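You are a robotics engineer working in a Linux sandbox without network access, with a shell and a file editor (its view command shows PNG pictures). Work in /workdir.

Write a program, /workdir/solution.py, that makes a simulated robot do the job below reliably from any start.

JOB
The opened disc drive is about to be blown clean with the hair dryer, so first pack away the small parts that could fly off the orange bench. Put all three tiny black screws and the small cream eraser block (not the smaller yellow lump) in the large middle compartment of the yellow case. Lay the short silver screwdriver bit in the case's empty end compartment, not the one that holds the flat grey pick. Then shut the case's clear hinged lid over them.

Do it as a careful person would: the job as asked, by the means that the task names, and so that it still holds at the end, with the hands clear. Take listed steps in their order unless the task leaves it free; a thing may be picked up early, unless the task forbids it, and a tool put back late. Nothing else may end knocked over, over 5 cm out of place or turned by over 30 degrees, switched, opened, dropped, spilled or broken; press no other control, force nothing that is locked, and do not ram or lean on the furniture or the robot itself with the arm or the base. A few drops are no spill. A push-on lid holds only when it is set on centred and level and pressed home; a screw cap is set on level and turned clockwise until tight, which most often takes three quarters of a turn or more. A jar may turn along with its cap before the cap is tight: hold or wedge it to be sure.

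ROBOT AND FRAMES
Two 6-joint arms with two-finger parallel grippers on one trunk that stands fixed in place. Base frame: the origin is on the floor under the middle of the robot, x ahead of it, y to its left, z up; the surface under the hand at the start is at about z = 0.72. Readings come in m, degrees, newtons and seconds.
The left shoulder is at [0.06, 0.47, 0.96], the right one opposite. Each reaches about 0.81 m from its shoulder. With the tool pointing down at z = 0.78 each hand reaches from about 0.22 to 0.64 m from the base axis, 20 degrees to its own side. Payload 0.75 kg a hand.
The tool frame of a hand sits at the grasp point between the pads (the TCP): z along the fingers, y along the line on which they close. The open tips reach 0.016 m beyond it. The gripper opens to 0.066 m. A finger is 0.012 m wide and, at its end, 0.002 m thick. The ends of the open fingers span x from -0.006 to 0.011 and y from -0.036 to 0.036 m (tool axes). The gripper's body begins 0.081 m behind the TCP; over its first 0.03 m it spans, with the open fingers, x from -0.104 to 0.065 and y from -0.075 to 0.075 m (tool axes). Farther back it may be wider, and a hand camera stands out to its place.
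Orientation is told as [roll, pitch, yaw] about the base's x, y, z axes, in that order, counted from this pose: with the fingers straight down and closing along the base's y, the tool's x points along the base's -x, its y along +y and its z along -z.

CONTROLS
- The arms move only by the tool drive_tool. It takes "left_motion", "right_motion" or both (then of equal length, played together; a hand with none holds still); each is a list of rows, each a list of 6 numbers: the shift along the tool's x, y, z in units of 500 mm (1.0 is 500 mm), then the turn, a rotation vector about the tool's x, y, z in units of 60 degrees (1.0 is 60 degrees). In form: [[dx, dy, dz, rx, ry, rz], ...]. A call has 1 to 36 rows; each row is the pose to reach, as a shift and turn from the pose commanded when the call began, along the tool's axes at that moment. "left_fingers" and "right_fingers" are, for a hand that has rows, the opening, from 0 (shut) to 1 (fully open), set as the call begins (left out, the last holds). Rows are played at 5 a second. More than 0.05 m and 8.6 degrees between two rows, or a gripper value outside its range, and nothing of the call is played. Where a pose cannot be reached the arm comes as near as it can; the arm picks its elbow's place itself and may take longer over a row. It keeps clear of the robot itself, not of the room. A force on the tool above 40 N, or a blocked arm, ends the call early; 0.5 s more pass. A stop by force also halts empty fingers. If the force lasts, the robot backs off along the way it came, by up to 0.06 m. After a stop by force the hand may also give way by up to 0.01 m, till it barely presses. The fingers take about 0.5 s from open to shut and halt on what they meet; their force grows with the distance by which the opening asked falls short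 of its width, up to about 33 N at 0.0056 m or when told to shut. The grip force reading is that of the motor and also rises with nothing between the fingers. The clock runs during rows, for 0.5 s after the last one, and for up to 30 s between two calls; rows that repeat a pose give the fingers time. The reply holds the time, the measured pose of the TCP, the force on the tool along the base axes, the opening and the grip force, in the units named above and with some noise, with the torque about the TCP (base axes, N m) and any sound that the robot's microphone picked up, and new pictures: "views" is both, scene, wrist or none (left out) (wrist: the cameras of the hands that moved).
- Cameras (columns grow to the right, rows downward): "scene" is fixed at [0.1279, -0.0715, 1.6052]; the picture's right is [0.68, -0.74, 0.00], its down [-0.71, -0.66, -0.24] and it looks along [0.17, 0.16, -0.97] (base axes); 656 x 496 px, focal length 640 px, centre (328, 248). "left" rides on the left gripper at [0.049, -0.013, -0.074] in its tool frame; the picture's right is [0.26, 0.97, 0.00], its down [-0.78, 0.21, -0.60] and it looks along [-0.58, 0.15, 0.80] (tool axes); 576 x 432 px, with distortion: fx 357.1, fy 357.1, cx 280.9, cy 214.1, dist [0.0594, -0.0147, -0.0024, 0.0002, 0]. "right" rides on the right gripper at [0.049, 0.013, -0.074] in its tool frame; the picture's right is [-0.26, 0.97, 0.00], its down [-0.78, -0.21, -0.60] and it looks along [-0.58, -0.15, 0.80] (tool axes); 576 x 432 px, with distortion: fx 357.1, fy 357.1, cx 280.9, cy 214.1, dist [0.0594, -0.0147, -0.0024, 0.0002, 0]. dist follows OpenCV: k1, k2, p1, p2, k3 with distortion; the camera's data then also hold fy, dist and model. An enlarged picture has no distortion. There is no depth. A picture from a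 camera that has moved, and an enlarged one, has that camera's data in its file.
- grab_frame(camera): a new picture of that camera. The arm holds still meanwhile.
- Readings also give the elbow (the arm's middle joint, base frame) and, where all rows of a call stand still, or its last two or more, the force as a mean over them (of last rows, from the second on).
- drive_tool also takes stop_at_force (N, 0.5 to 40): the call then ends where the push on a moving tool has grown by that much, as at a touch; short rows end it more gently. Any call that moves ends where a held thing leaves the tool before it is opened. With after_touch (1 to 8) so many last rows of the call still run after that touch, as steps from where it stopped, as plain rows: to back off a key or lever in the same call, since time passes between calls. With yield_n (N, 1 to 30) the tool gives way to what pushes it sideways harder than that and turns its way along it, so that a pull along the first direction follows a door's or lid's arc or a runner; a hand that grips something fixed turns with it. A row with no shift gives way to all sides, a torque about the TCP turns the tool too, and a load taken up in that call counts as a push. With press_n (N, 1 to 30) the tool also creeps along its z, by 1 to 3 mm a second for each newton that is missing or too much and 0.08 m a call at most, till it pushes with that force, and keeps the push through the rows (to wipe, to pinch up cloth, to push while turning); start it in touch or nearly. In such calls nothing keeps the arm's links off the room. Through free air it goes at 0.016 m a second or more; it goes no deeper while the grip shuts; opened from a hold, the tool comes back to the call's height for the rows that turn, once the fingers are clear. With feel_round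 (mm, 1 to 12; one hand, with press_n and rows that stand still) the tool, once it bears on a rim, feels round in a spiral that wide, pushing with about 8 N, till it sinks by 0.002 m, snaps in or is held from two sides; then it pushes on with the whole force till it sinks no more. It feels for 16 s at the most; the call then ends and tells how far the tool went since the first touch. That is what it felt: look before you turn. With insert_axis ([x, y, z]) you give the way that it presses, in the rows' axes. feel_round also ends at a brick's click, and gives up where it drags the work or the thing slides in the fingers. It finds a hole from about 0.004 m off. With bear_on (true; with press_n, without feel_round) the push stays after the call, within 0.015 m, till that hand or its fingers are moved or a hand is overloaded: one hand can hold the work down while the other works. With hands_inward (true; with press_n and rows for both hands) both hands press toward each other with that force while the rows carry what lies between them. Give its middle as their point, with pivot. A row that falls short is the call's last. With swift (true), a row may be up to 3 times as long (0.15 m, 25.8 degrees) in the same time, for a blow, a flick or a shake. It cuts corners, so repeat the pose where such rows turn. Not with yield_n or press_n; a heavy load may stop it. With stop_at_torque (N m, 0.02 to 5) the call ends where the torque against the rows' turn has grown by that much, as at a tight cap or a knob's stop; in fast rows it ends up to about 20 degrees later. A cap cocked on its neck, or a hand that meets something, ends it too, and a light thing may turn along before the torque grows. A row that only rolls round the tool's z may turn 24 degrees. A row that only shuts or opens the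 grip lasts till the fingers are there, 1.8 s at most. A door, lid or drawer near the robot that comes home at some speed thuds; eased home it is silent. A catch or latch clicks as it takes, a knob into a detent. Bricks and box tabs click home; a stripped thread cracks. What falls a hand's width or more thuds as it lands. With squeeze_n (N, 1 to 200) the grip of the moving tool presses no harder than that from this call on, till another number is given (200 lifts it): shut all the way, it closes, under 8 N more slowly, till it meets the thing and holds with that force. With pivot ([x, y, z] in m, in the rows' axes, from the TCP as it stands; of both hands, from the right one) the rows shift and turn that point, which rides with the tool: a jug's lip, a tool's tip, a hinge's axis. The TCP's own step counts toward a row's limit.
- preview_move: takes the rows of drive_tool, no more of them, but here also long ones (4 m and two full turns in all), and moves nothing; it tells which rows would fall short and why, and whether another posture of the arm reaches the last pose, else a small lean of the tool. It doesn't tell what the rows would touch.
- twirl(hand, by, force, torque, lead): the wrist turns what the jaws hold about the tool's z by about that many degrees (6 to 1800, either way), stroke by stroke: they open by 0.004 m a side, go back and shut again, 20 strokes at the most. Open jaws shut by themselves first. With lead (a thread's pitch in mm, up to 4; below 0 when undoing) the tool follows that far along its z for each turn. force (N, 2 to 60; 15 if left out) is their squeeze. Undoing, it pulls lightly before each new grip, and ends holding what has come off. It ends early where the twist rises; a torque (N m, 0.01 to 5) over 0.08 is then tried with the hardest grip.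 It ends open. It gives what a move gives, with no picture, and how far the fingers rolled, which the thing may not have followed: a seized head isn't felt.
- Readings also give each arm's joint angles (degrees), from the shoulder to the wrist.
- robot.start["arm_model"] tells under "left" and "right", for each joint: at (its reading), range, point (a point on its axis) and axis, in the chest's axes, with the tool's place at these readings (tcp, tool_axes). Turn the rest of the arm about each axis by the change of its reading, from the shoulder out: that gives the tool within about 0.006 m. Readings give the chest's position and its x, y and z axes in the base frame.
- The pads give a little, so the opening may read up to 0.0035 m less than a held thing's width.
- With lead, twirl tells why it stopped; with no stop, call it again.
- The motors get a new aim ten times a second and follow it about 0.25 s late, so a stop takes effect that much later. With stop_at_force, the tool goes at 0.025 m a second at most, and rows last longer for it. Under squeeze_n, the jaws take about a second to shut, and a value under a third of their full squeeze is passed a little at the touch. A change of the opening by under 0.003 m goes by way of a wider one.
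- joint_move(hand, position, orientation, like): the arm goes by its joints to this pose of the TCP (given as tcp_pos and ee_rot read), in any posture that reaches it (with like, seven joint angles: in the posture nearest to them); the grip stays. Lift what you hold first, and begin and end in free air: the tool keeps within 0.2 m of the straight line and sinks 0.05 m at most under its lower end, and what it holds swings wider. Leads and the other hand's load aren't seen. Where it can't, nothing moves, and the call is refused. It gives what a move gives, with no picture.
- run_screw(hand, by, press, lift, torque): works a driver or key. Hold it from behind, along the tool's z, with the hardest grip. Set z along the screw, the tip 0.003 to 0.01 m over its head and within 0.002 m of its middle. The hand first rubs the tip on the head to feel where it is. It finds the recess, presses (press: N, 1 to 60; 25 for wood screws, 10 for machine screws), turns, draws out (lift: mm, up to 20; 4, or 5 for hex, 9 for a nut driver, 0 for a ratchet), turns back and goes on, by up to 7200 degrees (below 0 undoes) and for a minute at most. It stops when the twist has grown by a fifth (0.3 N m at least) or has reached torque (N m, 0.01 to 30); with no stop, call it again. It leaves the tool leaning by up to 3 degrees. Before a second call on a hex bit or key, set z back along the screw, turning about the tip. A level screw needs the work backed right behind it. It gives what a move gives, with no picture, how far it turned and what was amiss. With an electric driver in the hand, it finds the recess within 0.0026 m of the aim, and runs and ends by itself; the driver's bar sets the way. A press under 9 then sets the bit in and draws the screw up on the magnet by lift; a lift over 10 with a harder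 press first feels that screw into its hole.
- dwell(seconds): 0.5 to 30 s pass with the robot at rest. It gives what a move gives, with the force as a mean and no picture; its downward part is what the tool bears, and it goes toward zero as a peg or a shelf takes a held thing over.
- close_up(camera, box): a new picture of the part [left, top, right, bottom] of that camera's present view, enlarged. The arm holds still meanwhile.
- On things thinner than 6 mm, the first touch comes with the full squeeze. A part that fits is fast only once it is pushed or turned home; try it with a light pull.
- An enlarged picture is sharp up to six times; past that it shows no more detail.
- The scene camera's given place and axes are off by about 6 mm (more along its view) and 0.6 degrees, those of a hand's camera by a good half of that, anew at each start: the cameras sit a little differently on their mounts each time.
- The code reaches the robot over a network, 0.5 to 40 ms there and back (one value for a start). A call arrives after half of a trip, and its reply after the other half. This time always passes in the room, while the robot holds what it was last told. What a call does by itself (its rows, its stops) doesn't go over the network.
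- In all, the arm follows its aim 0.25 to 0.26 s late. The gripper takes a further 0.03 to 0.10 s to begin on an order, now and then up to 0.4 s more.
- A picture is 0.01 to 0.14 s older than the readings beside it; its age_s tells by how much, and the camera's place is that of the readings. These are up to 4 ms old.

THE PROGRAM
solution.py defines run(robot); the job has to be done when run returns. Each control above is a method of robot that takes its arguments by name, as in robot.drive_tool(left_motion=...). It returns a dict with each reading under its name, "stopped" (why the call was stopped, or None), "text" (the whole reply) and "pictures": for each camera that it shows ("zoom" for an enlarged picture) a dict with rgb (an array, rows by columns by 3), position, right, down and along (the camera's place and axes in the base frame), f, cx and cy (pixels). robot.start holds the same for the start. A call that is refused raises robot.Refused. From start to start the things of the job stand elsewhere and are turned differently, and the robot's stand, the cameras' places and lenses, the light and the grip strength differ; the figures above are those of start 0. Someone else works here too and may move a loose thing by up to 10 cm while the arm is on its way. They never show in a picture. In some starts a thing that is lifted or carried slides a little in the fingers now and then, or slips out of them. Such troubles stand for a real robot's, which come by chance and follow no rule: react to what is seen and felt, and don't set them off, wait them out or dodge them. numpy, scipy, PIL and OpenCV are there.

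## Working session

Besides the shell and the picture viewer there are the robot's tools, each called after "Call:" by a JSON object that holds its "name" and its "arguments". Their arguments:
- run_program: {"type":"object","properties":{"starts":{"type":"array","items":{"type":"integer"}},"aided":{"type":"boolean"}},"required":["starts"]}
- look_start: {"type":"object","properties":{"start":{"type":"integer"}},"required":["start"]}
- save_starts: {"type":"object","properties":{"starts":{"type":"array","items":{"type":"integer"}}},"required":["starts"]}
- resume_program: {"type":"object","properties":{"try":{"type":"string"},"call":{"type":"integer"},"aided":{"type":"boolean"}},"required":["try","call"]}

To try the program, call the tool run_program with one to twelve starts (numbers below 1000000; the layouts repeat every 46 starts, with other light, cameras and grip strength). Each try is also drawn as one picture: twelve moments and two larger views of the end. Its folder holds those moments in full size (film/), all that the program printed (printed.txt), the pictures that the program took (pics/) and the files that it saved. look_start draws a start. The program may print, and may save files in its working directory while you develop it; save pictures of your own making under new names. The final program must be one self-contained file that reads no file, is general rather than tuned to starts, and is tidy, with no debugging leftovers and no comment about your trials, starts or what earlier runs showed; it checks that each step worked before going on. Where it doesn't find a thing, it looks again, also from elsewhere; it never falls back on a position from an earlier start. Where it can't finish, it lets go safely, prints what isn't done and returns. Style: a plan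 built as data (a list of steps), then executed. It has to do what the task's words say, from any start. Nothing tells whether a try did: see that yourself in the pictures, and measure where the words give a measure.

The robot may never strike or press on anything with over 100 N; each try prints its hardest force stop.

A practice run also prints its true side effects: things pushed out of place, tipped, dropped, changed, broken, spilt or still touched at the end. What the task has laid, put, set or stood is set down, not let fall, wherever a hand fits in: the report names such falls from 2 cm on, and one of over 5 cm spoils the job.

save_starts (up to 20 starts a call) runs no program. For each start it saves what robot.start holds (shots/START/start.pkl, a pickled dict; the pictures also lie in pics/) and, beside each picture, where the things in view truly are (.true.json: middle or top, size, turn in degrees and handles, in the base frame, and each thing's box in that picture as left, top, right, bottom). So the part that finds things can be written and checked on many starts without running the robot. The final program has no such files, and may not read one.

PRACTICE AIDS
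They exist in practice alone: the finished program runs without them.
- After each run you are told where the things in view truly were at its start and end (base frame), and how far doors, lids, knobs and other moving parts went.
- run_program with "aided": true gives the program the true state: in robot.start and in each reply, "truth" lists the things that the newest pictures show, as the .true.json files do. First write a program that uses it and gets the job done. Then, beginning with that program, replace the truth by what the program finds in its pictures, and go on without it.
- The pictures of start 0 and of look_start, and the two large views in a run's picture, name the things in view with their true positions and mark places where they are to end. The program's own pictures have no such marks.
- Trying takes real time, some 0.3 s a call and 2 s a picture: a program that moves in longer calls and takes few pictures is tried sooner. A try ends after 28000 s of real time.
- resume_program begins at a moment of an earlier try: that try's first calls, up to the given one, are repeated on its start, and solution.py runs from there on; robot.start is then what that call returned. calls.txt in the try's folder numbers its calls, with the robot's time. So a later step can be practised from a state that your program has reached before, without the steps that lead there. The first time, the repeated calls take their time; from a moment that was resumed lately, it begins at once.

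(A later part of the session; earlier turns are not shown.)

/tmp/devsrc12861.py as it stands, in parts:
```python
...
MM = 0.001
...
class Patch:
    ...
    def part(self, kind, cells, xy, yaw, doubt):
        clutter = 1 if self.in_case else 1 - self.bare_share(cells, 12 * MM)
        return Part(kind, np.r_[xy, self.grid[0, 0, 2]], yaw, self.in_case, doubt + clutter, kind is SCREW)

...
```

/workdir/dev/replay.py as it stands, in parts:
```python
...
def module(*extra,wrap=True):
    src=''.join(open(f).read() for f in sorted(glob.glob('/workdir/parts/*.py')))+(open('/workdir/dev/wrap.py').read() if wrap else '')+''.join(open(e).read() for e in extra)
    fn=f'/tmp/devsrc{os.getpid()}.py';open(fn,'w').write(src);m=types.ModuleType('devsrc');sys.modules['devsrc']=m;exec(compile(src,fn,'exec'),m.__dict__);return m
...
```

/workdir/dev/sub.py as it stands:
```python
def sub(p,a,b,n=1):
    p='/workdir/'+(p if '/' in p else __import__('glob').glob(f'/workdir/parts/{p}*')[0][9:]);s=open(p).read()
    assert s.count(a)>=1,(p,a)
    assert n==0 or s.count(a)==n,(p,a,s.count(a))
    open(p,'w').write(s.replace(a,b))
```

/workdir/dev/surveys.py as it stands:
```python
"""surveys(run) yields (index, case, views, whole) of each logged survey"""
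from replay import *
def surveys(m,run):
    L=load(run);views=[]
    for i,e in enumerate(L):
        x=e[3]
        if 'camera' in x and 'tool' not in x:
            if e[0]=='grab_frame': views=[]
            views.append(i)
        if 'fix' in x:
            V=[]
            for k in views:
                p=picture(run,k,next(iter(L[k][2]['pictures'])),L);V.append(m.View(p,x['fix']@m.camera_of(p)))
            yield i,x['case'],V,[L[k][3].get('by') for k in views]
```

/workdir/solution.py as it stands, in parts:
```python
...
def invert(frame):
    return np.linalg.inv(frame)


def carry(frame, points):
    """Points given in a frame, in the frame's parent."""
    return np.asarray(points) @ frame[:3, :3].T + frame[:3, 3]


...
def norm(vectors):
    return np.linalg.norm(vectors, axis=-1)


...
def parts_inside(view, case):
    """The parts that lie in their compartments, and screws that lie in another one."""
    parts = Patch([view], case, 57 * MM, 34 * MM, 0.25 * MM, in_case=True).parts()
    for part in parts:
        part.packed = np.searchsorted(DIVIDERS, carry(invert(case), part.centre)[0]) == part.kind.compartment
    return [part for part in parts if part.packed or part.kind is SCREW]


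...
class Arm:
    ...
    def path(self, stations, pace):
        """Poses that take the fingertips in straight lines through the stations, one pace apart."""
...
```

View /workdir/view/a.png

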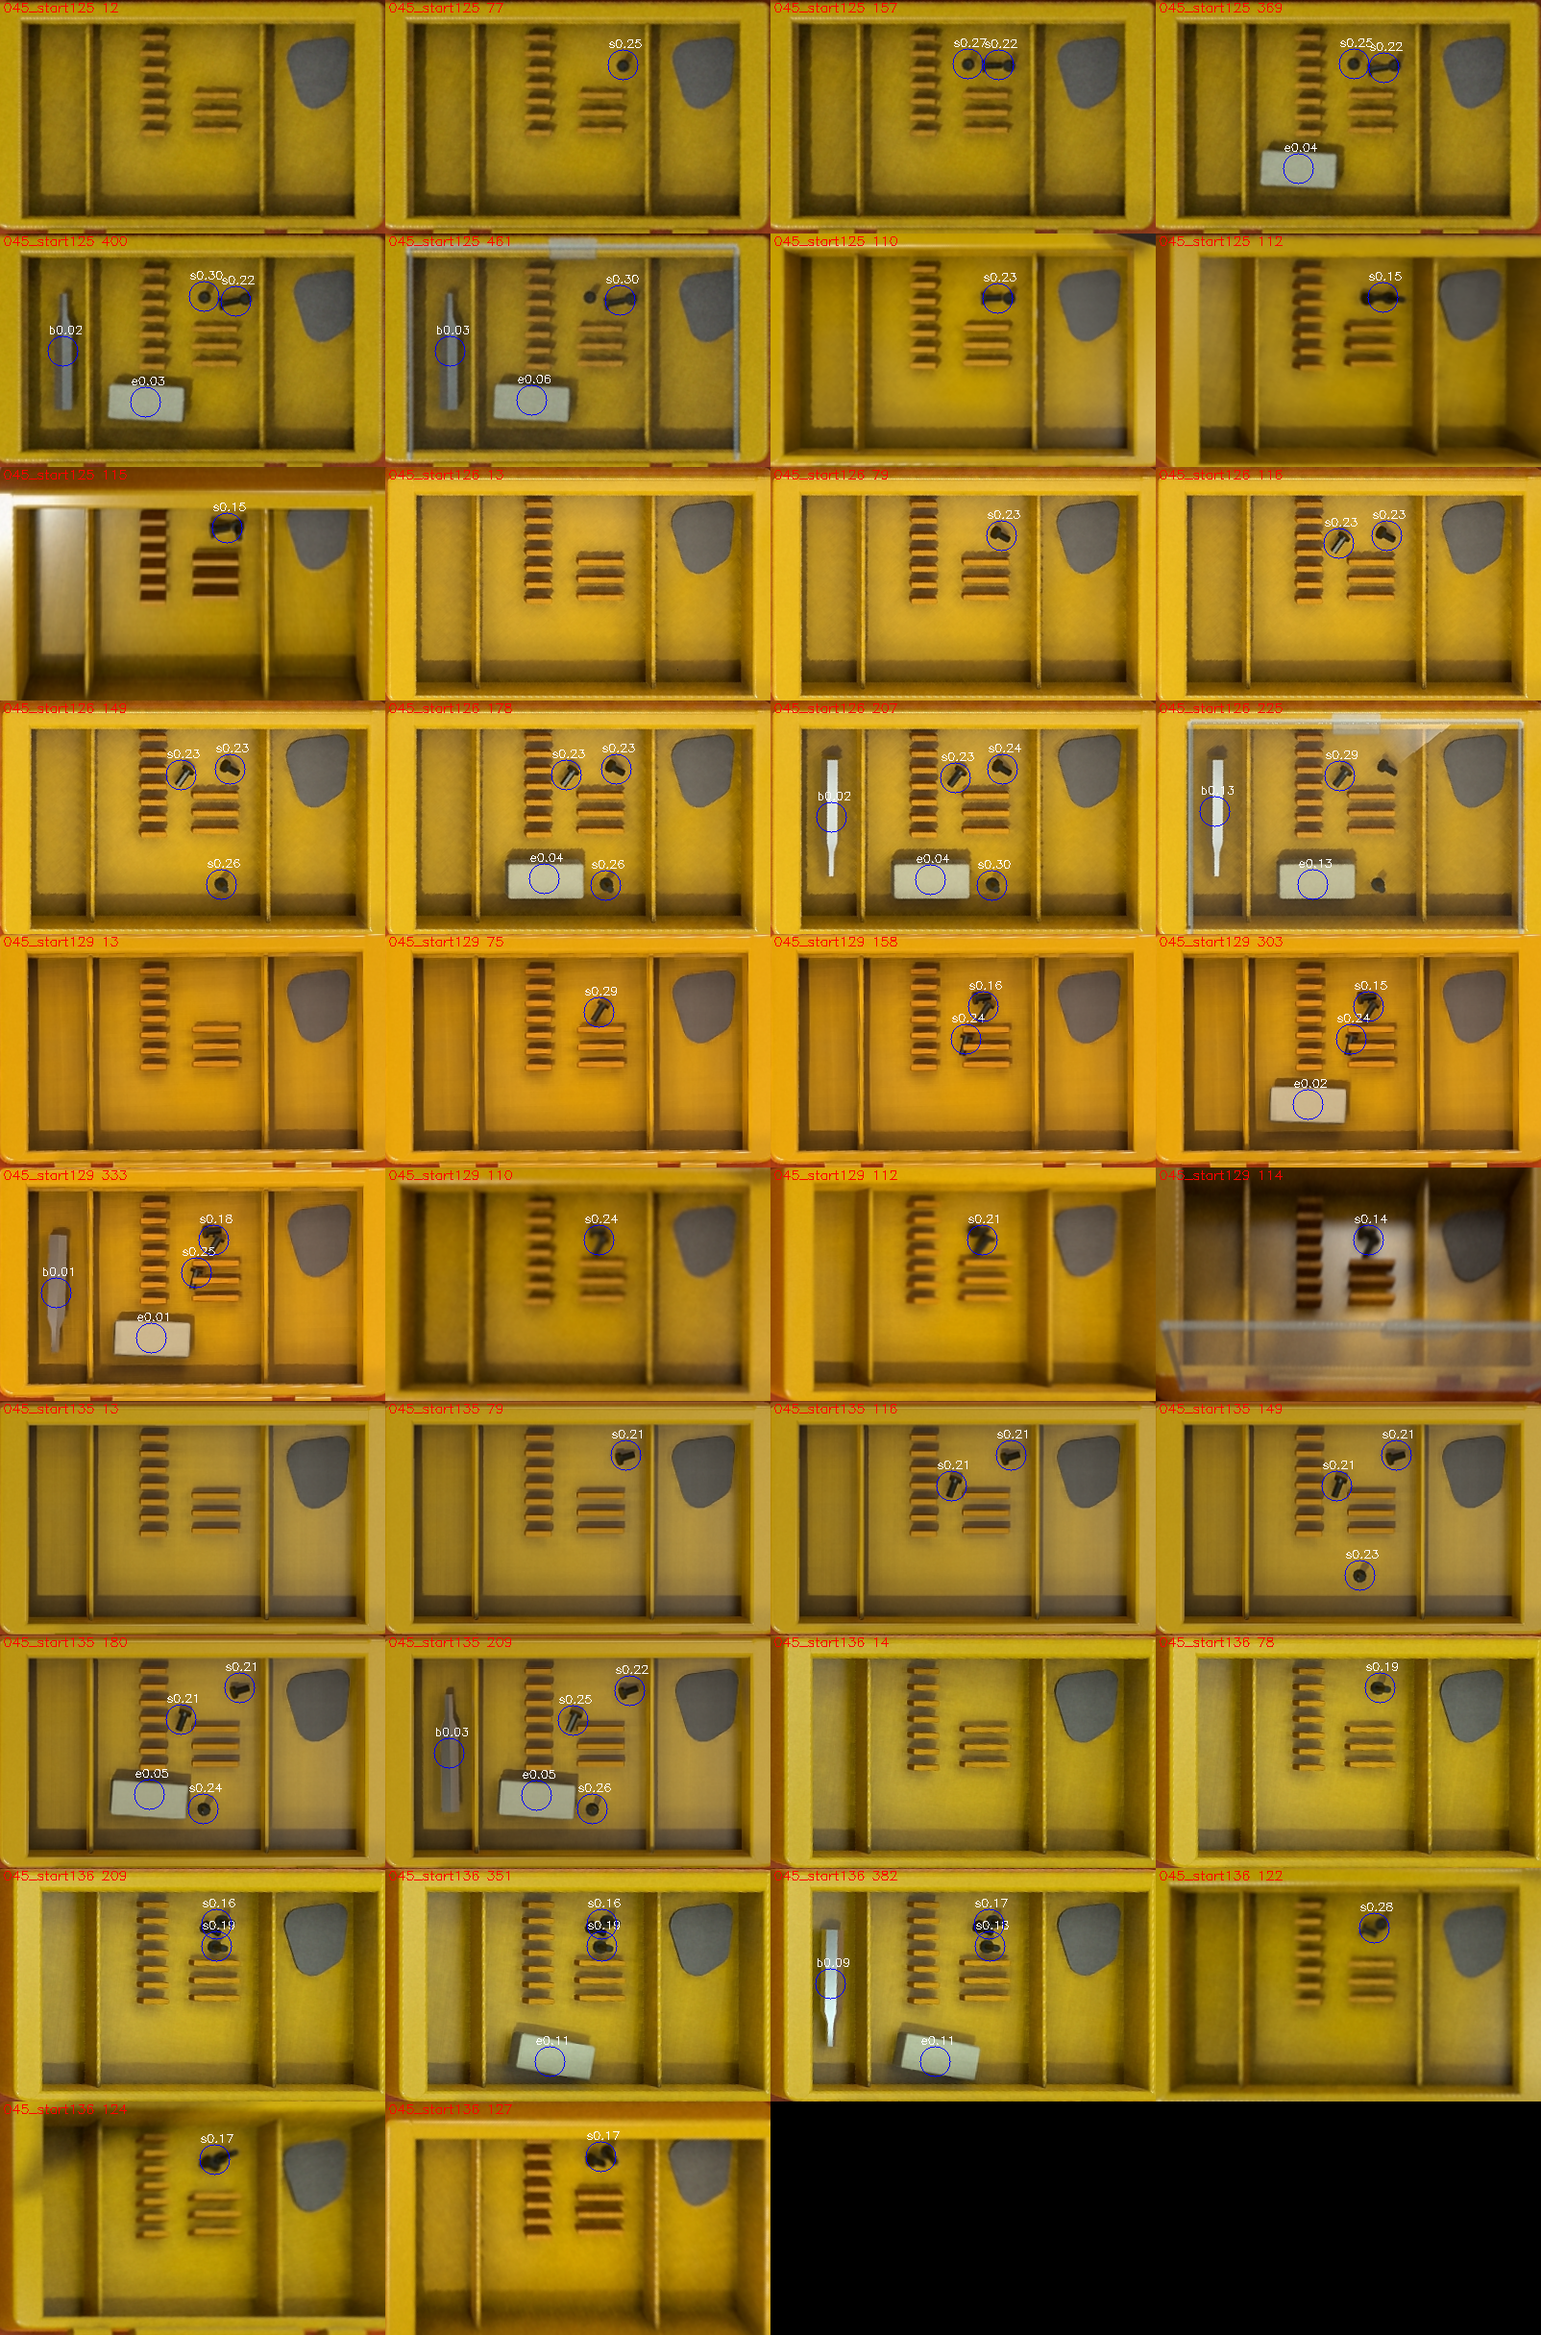

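```bash
cd /workdir && grep -n "DIVIDERS\|^RIM\|^FLOOR\|RIB" parts/*.py | head -20; cat > dev/t_land.py <<'E'
import sys;sys.path.insert(0,'/workdir/dev')
from replay import *
from surveys import surveys
from multiprocessing import Pool
m=module()
def one(run):
    out=[];prev=[]
    for i,case,views,by in surveys(m,run):
        ps=[m.carry(m.invert(case),p.centre)[:2]*1e3 for p in m.parts_inside(views[1],case) if p.kind is m.SCREW]
        if len(ps)==len(prev)+1 and len(ps)==len(out)+1:
            out.append(max(ps,key=lambda p:min([m.norm(p-q) for q in prev]+[99])))
        if len(ps)>=len(prev): prev=ps
    return os.path.basename(run),out
for g in sys.argv[1:]:
    with Pool(4) as P: R=P.map(one,sorted(glob.glob('/workdir/runs/'+g)))
    for n,o in R: print(n,' '.join('(%5.1f,%5.1f)'%tuple(p) for p in o))
E
python dev/t_land.py '040*' '041*' '045*'; grep -n "^SCREW =" runs/040_start*/solution.py runs/041_start*/solution.py | cut -d: -f3 | sort | uniq -c
```

```text
parts/20_case.py:5:RIM = 18 * MM
parts/20_case.py:6:FLOOR = 3 * MM
parts/20_case.py:7:DIVIDERS = np.array([-35.5, 23.5]) * MM
parts/20_case.py:15:RIM_EDGES = [(0, -66.7, 1, -34, 35), (0, -57.1, -1, -32, 30), (0, 57.1, 1, -32, 30), (0, 66.7, -1, -34, 35),
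parts/20_case.py:31:RIM_MIDDLES, RIM_NORMALS, RIM_SPANS = rim_pieces()
parts/20_case.py:127:    profiles = [np.median(brightness(strip(x, 0, 15 * MM, 28 * MM)), axis=0) for x in DIVIDERS]
parts/30_parts.py:125:        part.packed = np.searchsorted(DIVIDERS, carry(invert(case), part.centre)[0]) == part.kind.compartment
040_start101 ( 16.6,  9.0) ( -1.6, 13.4) ( 11.6,-27.1)
040_start102 
040_start103 ( 11.1, 19.3) ( -4.0, 17.5) (  8.3,-18.4)
040_start104 (-54.4, 28.7) (  2.9,  3.5) (  8.3,-19.0)
040_start105 ( 10.3, 20.1) (  0.1, 22.4) ( 13.6,-28.7)
040_start106 (-54.9, 27.6) (  7.4, 18.3) ( 10.7,-22.8)
040_start107 ( 10.5, 13.5) ( -3.9, 18.6) ( 10.1,-22.6)
040_start108 (  9.6, 20.4) ( 14.1,-24.8)
040_start117 (  9.5, 11.5) ( -0.2, 17.4) (  8.3,-16.6)
040_start21 ( 13.0, 18.4) (  2.1, 10.7) ( 12.3,-18.9)
040_start248 ( 10.5, 27.1) ( -1.5, 18.1) ( 10.4, -9.9)
040_start285 ( 14.4, 18.4) (  0.7, 22.4) ( 10.8,-20.3)
041_start109 ( 11.9, 19.2) (  1.2, 19.9) ( 12.0,-23.2)
041_start110 (  8.4, 16.4) (  0.5,  7.5) ( 11.1, -9.2) (  1.1,  4.6)
041_start111 ( 10.3, 18.3) (  0.1, 11.2) ( 16.1,-19.0)
041_start112 (-55.4, 26.0)
041_start113 (  7.9, 14.9) (  5.0, -1.9) ( 11.4,-29.2)
041_start114 (-55.0, 28.5) (  8.6, 16.6) (  1.6, 19.2) (  9.7,-20.9)
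041_start116 ( 17.4, 19.6) (  4.7,-22.5)
041_start119 (  7.1, 20.0) ( -1.7, 12.7) ( 10.8,-15.8)
041_start120 ( 12.9, 11.2) (  4.4, 11.3) (  8.6,-17.6)
041_start121 (-54.1, 26.1) ( 16.4, 15.5) (  0.3, 15.8)
041_start122 (  4.5,  4.4) (  7.1, 19.2) ( -1.1,-13.3)
041_start123 ( 20.6, 21.5) (  0.8, 12.7) (  9.0,-19.6)
045_start124 ( 10.3, 17.0) (  1.1, 16.9) (  5.6,-18.6)
045_start125 ( 15.6, 17.6) (  1.9, 18.0)
045_start126 ( 13.2, 16.4) ( -3.0, 13.8) ( 10.0,-23.2)
045_start127 (  8.9, 16.7) (-12.4, 19.5) (  5.0,-17.3)
045_start128 (  8.5, 19.1) ( -1.8, 18.3) ( 11.1,-18.4)
045_start129 (  7.4, 13.2) (  1.3,  4.0)
045_start130 ( 11.5, 13.5) (  8.8, 18.7) ( 13.8,-26.6)
045_start131 (  2.0, 19.6) ( -0.6, 15.2) ( 19.4,-23.5)
045_start132 (  2.6, 15.1) ( -3.6, 19.6) (  6.3,-19.9)
045_start135 ( 16.6, 21.4) ( -3.7, 10.8) (  4.0,-19.9)
045_start136 ( 11.1, 21.8) (  8.5, 13.2)
045_start137 (-44.6,-30.9) ( 16.8, 20.1) (  0.0, 18.5) ( 12.2,-21.6)
     24 SCREW = Kind("screw", 4.5 * MM, 4.5 * MM, 14, MIDDLE, ((10, 19, 0), (0, 19, 0), (10, -18, 0)))
```

```bash
cd /workdir && cat parts/40_room.py parts/50_arm.py
```

```text
# ---------------------------------------------------------------- what the hand must keep clear of

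# Walls, dividers and ribs of the case.
CASE_BLOCKS = np.array([[[-66.7, -38.5, 0], [-57.1, 39, 18]], [[57.1, -38.5, 0], [66.7, 39, 18]],
                        [[-66.7, 32.9, 0], [66.7, 39, 18]], [[-66.7, -44, 0], [66.7, -34.9, 18]],
                        [[-36.5, -35, 0], [-34.5, 33, 15]], [[22.5, -35, 0], [24.5, 33, 15]],
                        [[-17, -7, 0], [-8, 28, 6]], [[0, -6, 0], [15.5, 8, 6]]]) * MM
# The plate that carries the robot's arms.
TRUNK_BLOCK = np.array([[-0.3, -0.7, 0.0], [0.18, 0.7, 0.835]])


class Room:
    """The case, its lid and a map of all else on the bench: narrow things count as low, broad ones as tall."""

    def __init__(self, case, lid_angle, patch, view):
        self.case, self.lid_angle = case, lid_angle
        self.origin, self.step = patch.grid[0, 0, :2], patch.step
        self.low = patch.morph((patch.tint < 0.12) & patch.clear, cv2.MORPH_OPEN, 1.5 * MM).astype(np.uint8)
        for outline in (carry(case, CASE_CORNERS), carry(lid_frame(case, lid_angle), block_points(LID_BLOCK, 1))):
            self.erase(view.ground(view.project(outline), BENCH_Z))
        self.tall = patch.morph(self.low, cv2.MORPH_OPEN, 22 * MM).astype(np.uint8)
        self.measure()

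    def cells(self, points):
        return np.rint((points[..., :2] - self.origin) / self.step).astype(np.int32)

    def erase(self, points):
        hull = cv2.convexHull(self.cells(points))
        cv2.fillConvexPoly(self.low, hull, 0)
        cv2.polylines(self.low, [hull], True, 0, round(7 * MM / self.step))

    def measure(self):
        self.layers = [(height, (cv2.distanceTransform(1 - mask, cv2.DIST_L2, 3)
                                 - cv2.distanceTransform(mask, cv2.DIST_L2, 3)) * self.step)
                       for height, mask in ((9 * MM, self.low), (55 * MM, self.tall))]

    def is_built_up(self, point):
        column, row = self.cells(point)
        return self.tall[row, column] > 0

    def take_out(self, part):
        corners = np.array(list(itertools.product((-0.5, 0.5), (-0.5, 0.5), (0,))))
        self.erase(carry(on_bench(part.centre, part.yaw), corners * [part.kind.length, part.kind.width, 0]))
        self.measure()

    def clearance(self, frames, gap):
        """The free space round the hand in each of its poses; that round its body counts for less."""
        shape = hand_points(gap)
        points = shape @ np.swapaxes(frames[..., :3, :3], -1, -2) + frames[..., None, :3, 3]
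        free = np.where(shape[:, 2] < -10 * MM, points[..., 2] - BENCH_Z - 3 * MM, 1.0)
        near = points[..., 2] < TRUNK_BLOCK[1, 2] + 30 * MM
        points = points[near]
        spaces = [free[near], block_distance(points, TRUNK_BLOCK) - 12 * MM]
        in_case = carry(invert(self.case), points)
        spaces += [block_distance(in_case, block) for block in CASE_BLOCKS]
        lid = lid_frame(self.case, self.lid_angle)
        spaces.append(block_distance(carry(invert(lid), points), LID_BLOCK) - 2 * MM)
        column, row = np.clip(self.cells(points), 0, np.array(self.low.shape[::-1]) - 1).T
        spaces += [np.maximum(distance[row, column], points[:, 2] - BENCH_Z - height) + MM
                   for height, distance in self.layers]
        free[near] = np.min(spaces, axis=0)
        free *= np.where(shape[:, 2] < -70 * MM, 0.6, 1)
        # The thin lid could also reach in between the hand's points.
        edges = (carry(lid, LID_EDGES[::2]) - frames[..., None, :3, 3]) @ frames[..., :3, :3]
        return np.minimum(free.min(axis=-1), hand_distance(edges, gap).min(axis=-1) - 3 * MM)


# ---------------------------------------------------------------- the arms

UPPER_ARM = np.array([0.06, 0.0, 0.3])
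FOREARM = 0.3
HAND_LENGTH = 0.2
MOVING_JOINTS = [0, 1, 3, 4, 5, 6]
DOWN = np.diag([-1.0, 1.0, -1.0])
FRICTION = np.array([0.13, 1.05, 0.25, 0.06, 0.05, 0.05]) * DEG
# Likely errors of the six joint readings, of the camera's mount and of the shoulder's place.
ERROR_SPREAD = np.r_[np.array([1.5, 0.5, 0.5, 3.5, 3.5, 3.5]) * DEG, np.array([3, 3, 6]) * MM, [0.35 * DEG] * 3,
                     np.array([12, 12, 0.3]) * MM]


def forward(joints):
    """Poses of the tool about the shoulder."""
    waist, shoulder, elbow, roll, bend, spin = np.moveaxis(joints, -1, 0)
    upper = turn(2, waist) @ turn(1, shoulder)
    fore = upper @ turn(1, elbow)
    hand = fore @ turn(2, roll) @ turn(1, bend) @ turn(2, spin)
    return pose(upper @ UPPER_ARM + fore[..., 2] * FOREARM + hand[..., 2] * HAND_LENGTH, hand)


def inverse(frames):
    """Joint angles for poses about the shoulder; NaN where they lie too far off."""
    wrist = frames[..., :3, 3] - frames[..., :3, 2] * HAND_LENGTH
    length, slant = norm(UPPER_ARM), np.arctan2(UPPER_ARM[0], UPPER_ARM[2])
    cosine = (norm(wrist) ** 2 - length ** 2 - FOREARM ** 2) / (2 * length * FOREARM)
    fold = np.arccos(np.where(np.abs(cosine) <= 1, cosine, np.nan))
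    waist = np.arctan2(wrist[..., 1], wrist[..., 0])
    shoulder = (np.arctan2(norm(wrist[..., :2]), wrist[..., 2]) - slant
                - np.arctan2(FOREARM * np.sin(fold), length + FOREARM * np.cos(fold)))
    hand = turn(1, -shoulder - fold - slant) @ turn(2, -waist) @ frames[..., :3, :3]
    return np.stack([waist, shoulder, fold + slant, np.arctan2(hand[..., 1, 2], hand[..., 0, 2]),
                     np.arccos(np.clip(hand[..., 2, 2], -1, 1)), np.arctan2(hand[..., 2, 1], -hand[..., 2, 0])], -1)


def row_between(start, frames):
    """Rows of drive_tool that lead from one pose to others."""
    change = invert(start) @ frames
    return np.c_[change[:, :3, 3] / 0.5, Rotation.from_matrix(change[:, :3, :3]).as_rotvec() / (60 * DEG)]


def lag(joints, ways):
    """How far the joints trail their aims when they turn these ways; the shoulder's lag grows with the reach."""
    frame, lags = forward(joints), ways * FRICTION
    reach = norm(frame[:2, 3] - frame[:2, 2] * HAND_LENGTH)
    lags[1] += (1.3 * lags[1] - 3.2 * DEG) * (reach - 0.43)
    return lags


class Link:
    """The robot, its latest readings and the number of clicks that it has heard."""

    def __init__(self, robot):
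        self.robot, self.readings, self.clicks = robot, robot.start, 0

    def call(self, control, **arguments):
        try:
            reply = getattr(self.robot, control)(**arguments)
        except self.robot.Refused as refusal:
            raise Trouble(f"{control} was refused: {refusal}") from refusal
        if "left_tcp_pos" in reply:
            self.readings = reply
        self.clicks += "click" in str(reply.get("heard"))
        return reply

    def picture(self, camera, box=None):
        if box is None:
            return self.call("grab_frame", camera=camera)["pictures"][camera]
        return self.call("close_up", camera=camera, box=box)["pictures"]["zoom"]


class Arm:
    """One arm, with the errors of its readings and the lag of its joints taken out."""

    def __init__(self, link, side):
        self.link, self.side = link, side
        start = link.robot.start
        model = start["arm_model"][side]
        self.shoulder = np.array(model["point"][1]) + start["chest position"]
        self.limits = np.array(model["range"])[MOVING_JOINTS].T * DEG + [[4 * DEG], [-3 * DEG]]
        self.limits[0, [2, 4]] = 28 * DEG, 15 * DEG
        self.lens = start["pictures"][side]
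        self.mount = invert(self.read_pose()) @ camera_of(self.lens)
        self.errors = np.zeros(len(ERROR_SPREAD))
        self.aim, self.gap = self.joints(), self.read("finger_gap")
        self.lead, self.ways = np.zeros(6), np.zeros(6)

    def read(self, name):
        return self.link.readings[f"{self.side}_{name}"]

    def read_pose(self):
        rotation = Rotation.from_euler("xyz", self.read("ee_rot"), degrees=True).as_matrix()
        return pose(self.read("tcp_pos"), rotation @ DOWN)

    def joints(self):
        return inverse(shifted(self.read_pose(), -self.shoulder))

    def tool_at(self, joints, errors=None):
        errors = self.errors if errors is None else errors
        return shifted(forward(joints + errors[:6]), self.shoulder + errors[12:])

    def camera_at(self, joints, errors):
        return self.tool_at(joints, errors) @ self.mount @ nudge(errors[6:12])

    def tool(self):
        return self.tool_at(self.joints())

    def tip(self):
        return tip_of(self.tool())

    def joints_for(self, frames):
        return wrap(inverse(shifted(frames, -self.shoulder - self.errors[12:])) - self.errors[:6])

    def slack(self, frames):
        """How far each pose keeps the joints from their limits; below zero where it is out of reach."""
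        joints = self.joints_for(frames)
        return np.nan_to_num(np.minimum(joints - self.limits[0], self.limits[1] - joints).min(axis=-1), nan=-1.0)

    def look(self, points):
        """A close picture of the points, and the joint angles at which it was taken."""
        whole = View(self.lens, self.camera_at(self.joints(), self.errors))
        picture = self.link.picture(self.side, zoom_box(whole, points))
        joints = inverse(shifted(camera_of(picture) @ invert(self.mount), -self.shoulder))
        view = View(picture, self.camera_at(joints, self.errors))
        view.hide_fingers(self.tool_at(joints), self.read("finger_gap"))
        return view, joints

    def path(self, stations, pace):
        """Poses that take the fingertips in straight lines through the stations, one pace apart."""
        frames, previous = [], self.tool()
        for station in stations:
            first, last = self.joints_for(previous), self.joints_for(station)
            ends = tip_of(previous), tip_of(station)
            count = int(max(norm(ends[1] - ends[0]) / pace, np.abs(last - first).max() / (6 * DEG))) + 2
            rotations = self.tool_at(np.linspace(first, last, count))[:, :3, :3]
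            frames.append(pose_for_tip(np.linspace(*ends, count), rotations)[1:])
            previous = station
        return np.concatenate(frames)

    def drive(self, aims, gap=None, **options):
        """Send joint aims as rows, cutting steps that are too long for one row."""
        aims = np.vstack([self.aim, aims])
        steps = row_between(forward(aims[:-1]), forward(aims[1:]))
        cuts = np.maximum(norm(steps[:, :3]) / 0.09, norm(steps[:, 3:]) / 0.135).astype(int) + 2
        aims = np.vstack([np.linspace(a, b, count)[1:] for a, b, count in zip(aims, aims[1:], cuts)])
        if gap is not None:
            self.gap = gap
            options[f"{self.side}_fingers"] = float(np.clip(gap / FULL_GAP, 0, 1))
        for chunk in np.array_split(aims, -(-len(aims) // 36)):
            options[f"{self.side}_motion"] = row_between(forward(self.aim), forward(chunk)).tolist()
            reply = self.link.call("drive_tool", **options)
            self.aim = chunk[-1]
            if reply["stopped"] or "out of reach" in reply["text"]:
                self.aim, self.lead, self.ways = self.joints(), np.zeros(6), np.zeros(6)
                raise Trouble(f"the {self.side} arm stopped: {reply['stopped'] or 'out of reach'}")

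    def follow(self, path, gap=None, learning=0.4):
        """Move through joint positions, with each aim ahead by the lag that its joint will have."""
        previous, aims = self.joints(), []
        for joints in path:
            ways = np.where(np.abs(joints - previous) > FRICTION / 5, np.sign(joints - previous), self.ways)
            if ways[1] != self.ways[1]:
                aims.append(previous + self.lead + lag(previous, ways))
            aims.append(joints + self.lead + lag(joints, ways))
            self.ways, previous = ways, np.where((joints - previous) * ways > 0, joints, previous)
        self.drive(aims + aims[-1:] * min(len(aims), 3), gap)
        self.lead += learning * np.clip(path[-1] - self.joints(), -1.5 * DEG, 1.5 * DEG)

    def move(self, stations, pace=35 * MM, tolerance=6 * MM, gap=None):
        """Move through free air and correct what is missing at the end; the tolerance may differ by axis."""
        path = self.path(stations, pace)
        if self.slack(path).min() < -3.5 * DEG:
            raise Trouble(f"the {self.side} arm cannot reach there")
        self.follow(self.joints_for(path), gap)
        for leeway in np.array([0, 0, 0, 0.2, 0.5, 1, 2, 4]) * MM:
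            if norm((tip_of(path[-1]) - self.tip()) / (tolerance + leeway)) < 1:
                return
            self.follow(self.joints_for(path[-1:]))
        raise Trouble(f"the {self.side} arm does not get to its place")

    def glide(self, stations, pace):
        """Move slowly where the hand may touch something, without making up for what holds it back."""
        path = self.path(stations, pace)
        if self.slack(path).min() < -3.5 * DEG:
            raise Trouble(f"the {self.side} arm cannot reach there")
        self.follow(self.joints_for(path), learning=0)

    def feel_down(self, frame, depth, firmness=3.5 * MM):
        """Go down from a pose in small steps until the fingertips stay behind by that much."""
        for sink in np.arange(0, depth + MM, 3 * MM):
            self.glide([shifted(frame, -UP * sink)], 20 * MM)
            if self.tip()[2] > tip_of(frame)[2] - sink + firmness:
                break

    def set_fingers(self, gap, rows, pressing=False, **options):
        """Open or shut the fingers; unless the hand is to keep pressing, the joints rest within their friction."""
        aim = self.aim
        if not pressing:
            self.ways = np.zeros(6)
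            aim = self.joints() + self.lead + lag(self.joints(), self.ways)
        self.drive([aim] * rows, gap, **options)

    def nip(self, pressing):
        """Close lightly on a thin thing, which would take the full squeeze if the fingers were told to shut on it.

        Where they stop depends on how far they come, so several runs are tried until they feel the thing.
        """
        for gap in np.array([0, 12, 6, 17, 9, 13.5, 7.5, 18.5, 10.5]) * MM:
            if gap:
                self.set_fingers(gap, 2, pressing=True)
            self.set_fingers(LEAST_GAP, 3, pressing or gap > 0, squeeze_n=200)
            if self.read("finger_force") > 1.2:
                return
            if self.read("finger_gap") < LEAST_GAP:
                break
        raise Trouble(f"the {self.side} fingers feel nothing between them")

    def let_go(self):
        """Open by the least step that the fingers take directly, without swinging wider first."""
        if self.gap <= LEAST_GAP:
            self.set_fingers(self.read("finger_gap") + 5 * MM, 4)

    def holds_something(self):
        return self.gap <= LEAST_GAP and self.read("finger_gap") > 0.5 * MM and self.read("finger_force") > 0.5


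@dataclass(eq=False)
class Shot:
    """A view of the case from a hand, the joint angles for it, and the pieces of the rim with their rays."""
    view: View
    joints: np.ndarray
    seen: tuple

    def misses(self, arm, case, errors):
        return rim_misses(arm.camera_at(self.joints, errors), case, *self.seen)


def fit_errors(arm, case, shots, scale):
    arm.errors = robust_fit(lambda errors: np.concatenate([shot.misses(arm, case, errors) for shot in shots]),
                            arm.errors, ERROR_SPREAD, scale)


def refine_errors(arm, case, shots):
    """Trace the rim anew and fit again; returns how many shots bear the result out."""
    for gate, scale in ((2.5 * MM, 1.0), (1.5 * MM, 0.7)):
        for shot in shots:
            shot.view.camera = arm.camera_at(shot.joints, arm.errors)
            shot.seen = trace_rim(shot.view, case, gate)
        fit_errors(arm, case, shots, scale)
    return sum(np.sum(np.abs(shot.misses(arm, case, arm.errors)) < 1) > 25 for shot in shots)
```

```bash
cd /workdir && cat dev/sub.py; cat dev/wrap.py; cat dev/build.sh; python - <<'E'
import sys;sys.path.insert(0,'dev')
from sub import sub
sub('30','((10, 19, 0), (0, 19, 0), (10, -18, 0))','((13, 18, 0), (-1, 23, 0), (11, -18, 0))')
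sub('70','''    def show_in_case(self, kind, number):
        return min(sum(part.kind is kind and part.packed for part in self.parts), self.taken[kind]) >= number
''','''    def packed(self, kind):
        return [part for part in self.parts if part.kind is kind and part.packed]

    def free_spot(self, kind):
        """The spot that is farthest from the packed parts of its kind: parts that touch cannot be counted."""
        places = [carry(invert(self.room.case), part.centre)[:2] / MM for part in self.packed(kind)]
        return max(kind.spots, key=lambda spot: min((norm(place - spot[:2]) for place in places), default=0))

    def show_in_case(self, kind, number):
        return min(len(self.packed(kind)), self.taken[kind]) >= number
''')
sub('70','kind.spots[number - 1])','self.free_spot(kind))')
E
head -40 runs/045_start124/dev.txt | cut -c1-220
```

```text
def sub(p,a,b,n=1):
    p='/workdir/'+(p if '/' in p else __import__('glob').glob(f'/workdir/parts/{p}*')[0][9:]);s=open(p).read()
    assert s.count(a)>=1,(p,a)
    assert n==0 or s.count(a)==n,(p,a,s.count(a))
    open(p,'w').write(s.replace(a,b))


# ================= dev wrapper
import pickle, sys, time, traceback, functools
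np.set_printoptions(precision=2, suppress=True, linewidth=200)
LOG = []
TXT = open('dev.txt', 'w') if __name__ != 'devsrc' else sys.stdout
def say(*a):
    print(len(LOG) - 1, *a, file=TXT); TXT.flush()
def strip(r):
    r = dict(r); r['pictures'] = {c: {k: v for k, v in p.items() if k != 'rgb'} for c, p in r.get('pictures', {}).items()}; return r
class Recorder:
    def __init__(s, robot):
        s._r = robot; s.start = robot.start; s.Refused = robot.Refused; LOG.append(['start', {}, strip(robot.start), {}])
    def __getattr__(s, name):
        def f(**kw):
            r = getattr(s._r, name)(**kw); LOG.append([name, kw, strip(r), {}])
            ex = [l for l in r['text'].split('\n') if not l.startswith(('left_', 'right_', 'chest', 'clock', 'left joints', 'right joints', 'truth', 'taken', 'stops so far')) and 'times; it has' not in l]
            if ex or r['stopped']: say('   !!', r['stopped'], ex)
            return r
        return f
def hook(owner, name, after):
    f = owner[name] if isinstance(owner, dict) else getattr(owner, name)
    @functools.wraps(f)
    def g(*a, **k):
        t = time.process_time(); r = f(*a, **k); g.dt = time.process_time() - t
        try: after(r, *a, **k)
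        except Exception: say('hook', name, traceback.format_exc())
        return r
    if isinstance(owner, dict): owner[name] = g
    else: setattr(owner, name, g)
G = globals()
def _look(r, arm, pts, *a, **k): LOG[-1][3].update(camera=r[0].camera, tool=arm.tool_at(r[1]), gap=arm.read('finger_gap'), joints=r[1], by=sys._getframe(2).f_code.co_name, side=arm.side, points=pts, case=JOB[0].room.case if JOB and JOB[0].room else None)
hook(Arm, 'look', _look)
hook(Job, 'scene_view', lambda r, j, *a, **k: LOG[-1][3].update(camera=r.camera, by=sys._getframe(2).f_code.co_name))
JOB = []; FS = []
hook(G, 'fit_screw', lambda r, *a: FS.append(r[1]))
hook(Job, '__init__', lambda r, j, *a: JOB.append(j))
hook(Arm, 'follow', lambda r, arm, path, gap=None, learning=.4: LOG[-1][3].update(side=arm.side, path=np.array(path), aim=arm.aim, q=arm.joints(), ways=arm.ways, tip=arm.tip(), lead=arm.lead.copy(), press=not learning, err=(arm.tip() - tip_of(arm.tool_at(path[-1]))) / MM, by=sys._getframe(2).f_code.co_name + '/' + sys._getframe(3).f_code.co_name))
def _cal(n, arm, case, shots):
    e = arm.errors; say('cal', arm.side, e[:6] / DEG, e[6:9] / MM, e[9:12] / DEG, e[12:] / MM, n, [(len(s.seen[0]), round(float(np.sqrt(np.mean(s.misses(arm, case, e) ** 2))), 2)) for s in shots]); LOG[-1][3].update(errors=e)
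hook(G, 'refine_errors', _cal)
def _pp(j, p): return p.kind.name[0] + ('+' if p.packed else '?' if p.in_case else '') + '(%d,%d|%.2f)' % (*((carry(invert(j.room.case), p.centre) if p.in_case else p.centre)[:2] / MM), p.doubt)
def _sur(r, j):
    say('survey', j.room.case[:2, 3] / MM, round(yaw_of(j.room.case) / DEG, 1), 'lid', round(j.room.lid_angle / DEG), *[_pp(j, p) for p in j.parts]); LOG[-1][3].update(case=j.room.case, fix=j.scene_fix)
hook(Job, 'survey', _sur)
hook(Job, 'look_from_hand', lambda r, j, arm, f, t: say('  handlook', arm.side, t[:2] / MM, *[_pp(j, p) for p in j.parts]))
hook(Job, 'find_again', lambda r, j, arm, p: (say('  seen', p.kind.name, (r.centre - p.centre)[:2] / MM, round(wrap(r.yaw - p.yaw, np.pi) / DEG, 1), 'up' if r.upright else '', round(FS[-1], 2) if p.kind is SCREW else ''), LOG[-1][3].update(kind=p.kind.name, centre=r.centre, yaw=r.yaw)))
hook(Job, 'sight_case', lambda r, j, arm: say('  case off', (invert(j.room.case) @ r)[:3, 3] / MM, round(yaw_of(invert(j.room.case) @ r) / DEG, 1)))
hook(Job, 'check_hold', lambda r, j, g: say('  holds', g.arm.read('finger_gap'), 'z', round((g.arm.tip()[2] - BENCH_Z) / MM)))
hook(Arm, 'feel_down', lambda r, arm, f, *a, **k: say('  touch', (arm.tip() - tip_of(f)) / MM))
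def _glide(r, arm, st, pace):
    if pace < 10 * MM: c = invert(JOB[0].room.case); say('  glide', carry(c, tip_of(st[-1])) / MM, 'err', c[:3, :3] @ (arm.tip() - tip_of(st[-1])) / MM)
hook(Arm, 'glide', _glide)
hook(G, 'plan_grip', lambda g, arms, room, p, *a: say('grip', p.kind.name, p.centre[:2] / MM, g.arm.side, np.array([g.across, g.pitch, g.roll]) / DEG, 't', round(plan_grip.dt, 1)))
hook(G, 'plan_lid_push', lambda r, arms, room: say('lid', r[0].side, (invert(room.case) @ r[1][0])[:3, [0, 2]].T.ravel(), 't', round(plan_lid_push.dt, 1)))
hook(Trouble, '__init__', lambda r, t, msg: say('TROUBLE', msg))
PLAN = [Step(s.what, getattr(Job, s.action.__name__), s.arguments, s.tries) for s in PLAN]
_run = G.get('run')
def run(robot):
    try:
        (G.get('trial') or _run)(Recorder(robot))
    except Exception:
        say(traceback.format_exc()); print(traceback.format_exc()[-400:])
    finally:
        if __name__ != 'devsrc': pickle.dump(LOG, open('log.pkl', 'wb'))
cd /workdir; cat parts/*.py > src.py
if [ "$1" = final ]; then cp src.py solution.py; else cat src.py dev/wrap.py $1 > solution.py; fi
13 survey [390.78 -75.38] -1.0 lid 111 s(447,-319|0.17) s(568,-220|0.32) s(287,-8|0.22) s(427,147|0.18) b(434,48|0.00) e(363,138|0.12)
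25 cal left [ 0.32 -0.45  0.42 -3.47 -0.48  0.98] [0.62 3.94 3.37] [-0.02  0.35  0.26] [18.87  5.3   0.08] 6 [(62, 0.34), (62, 0.24), (62, 0.42), (62, 0.29), (62, 0.45), (59, 0.16)]
40 cal right [-0.77  0.19 -0.53 -2.52 -1.33  1.61] [ 1.64 -1.5   0.22] [0.02 0.06 0.04] [-6.22  6.18 -0.02] 6 [(62, 0.26), (62, 0.32), (55, 0.43), (62, 0.57), (62, 0.28), (61, 0.28)]
43 grip screw [ 447.   -319.75] right [180.   0.   0.] t 0.8
46   seen screw [ 0.15 -2.48] 0.0 up 0.93
50   touch [-0.05  0.1   0.78]
55   holds 0.0018 z 33
60   case off [ 1.18 -0.36  0.9 ] -0.0
61   holds 0.0018 z 27
62   glide [11.19 18.64  9.46] err [ 0.46 -0.71  0.19]
64   glide [11.19 18.64 32.  ] err [ 0.48  1.17 -0.59]
77 survey [390.77 -75.22] -0.8 lid 111 s(568,-220|0.32) s(287,-8|0.20) s(427,147|0.20) b(434,48|0.00) e(363,138|0.12) s+(10,16|1.21)
77 grip screw [427.75 147.  ] left [120.   0.   0.] t 0.7
80   seen screw [1.33 0.98] 0.0 up 0.92
85   touch [ 0.31 -0.19  1.65]
89   holds 0.002 z 32
92   case off [ 0.33 -0.85  0.64] -0.5
94   holds 0.002 z 25
95   glide [ 0.45 16.94 10.38] err [ 0.6  -0.59  1.32]
97   glide [ 0.45 16.94 32.  ] err [-0.63  0.79 -3.33]
110 survey [390.76 -75.22] -0.8 lid 111 s(567,-221|0.30) s(287,-8|0.20) b(434,48|0.01) e(363,138|0.12) s+(1,16|1.23) s+(10,17|1.23)
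110 grip screw [287.75  -8.75] right [300.   0.   0.] t 1.4
113   seen screw [2.02 0.25] 0.0 up 0.94
119   touch [-1.28 -0.55 -1.61]
124   holds 0.002 z 32
127   case off [-3.16 -1.23  0.38] 0.3
130   holds 0.002 z 24
131   glide [  6.93 -19.18   8.19] err [-0.21 -0.42  1.35]
133   glide [  6.93 -19.18  32.  ] err [1.52 1.17 1.75]
146 survey [390.76 -75.21] -0.8 lid 111 s(568,-220|0.31) b(434,48|0.00) e(363,138|0.11) s+(5,-18|1.22) s+(1,16|1.22) s+(10,17|1.23)
146 grip eraser [363.71 138.77] left [270.  10.   0.] t 1.8
149   seen eraser [-0.12  0.7 ] -0.1  
153   touch [ 0.52 -1.11  1.93]
155   holds 0.0253 z 30
158   case off [-0.64 -0.   -0.11] -0.1
159   holds 0.0253 z 24
160   glide [-12.67 -20.89  11.54] err [-0.38  1.52 -2.12]
162   glide [-12.67 -20.89  32.  ] err [-0.03  0.28 -3.12]
175 survey [387.83 -75.42] -1.0 lid 111 s(567,-221|0.32) b(434,48|0.01) s+(16,-19|1.29) s+(2,16|1.22) s+(11,17|1.20) e+(-7,-25|1.09)
175 grip bit [434.34  48.79] left [180.  15.   0.] t 2.3
```

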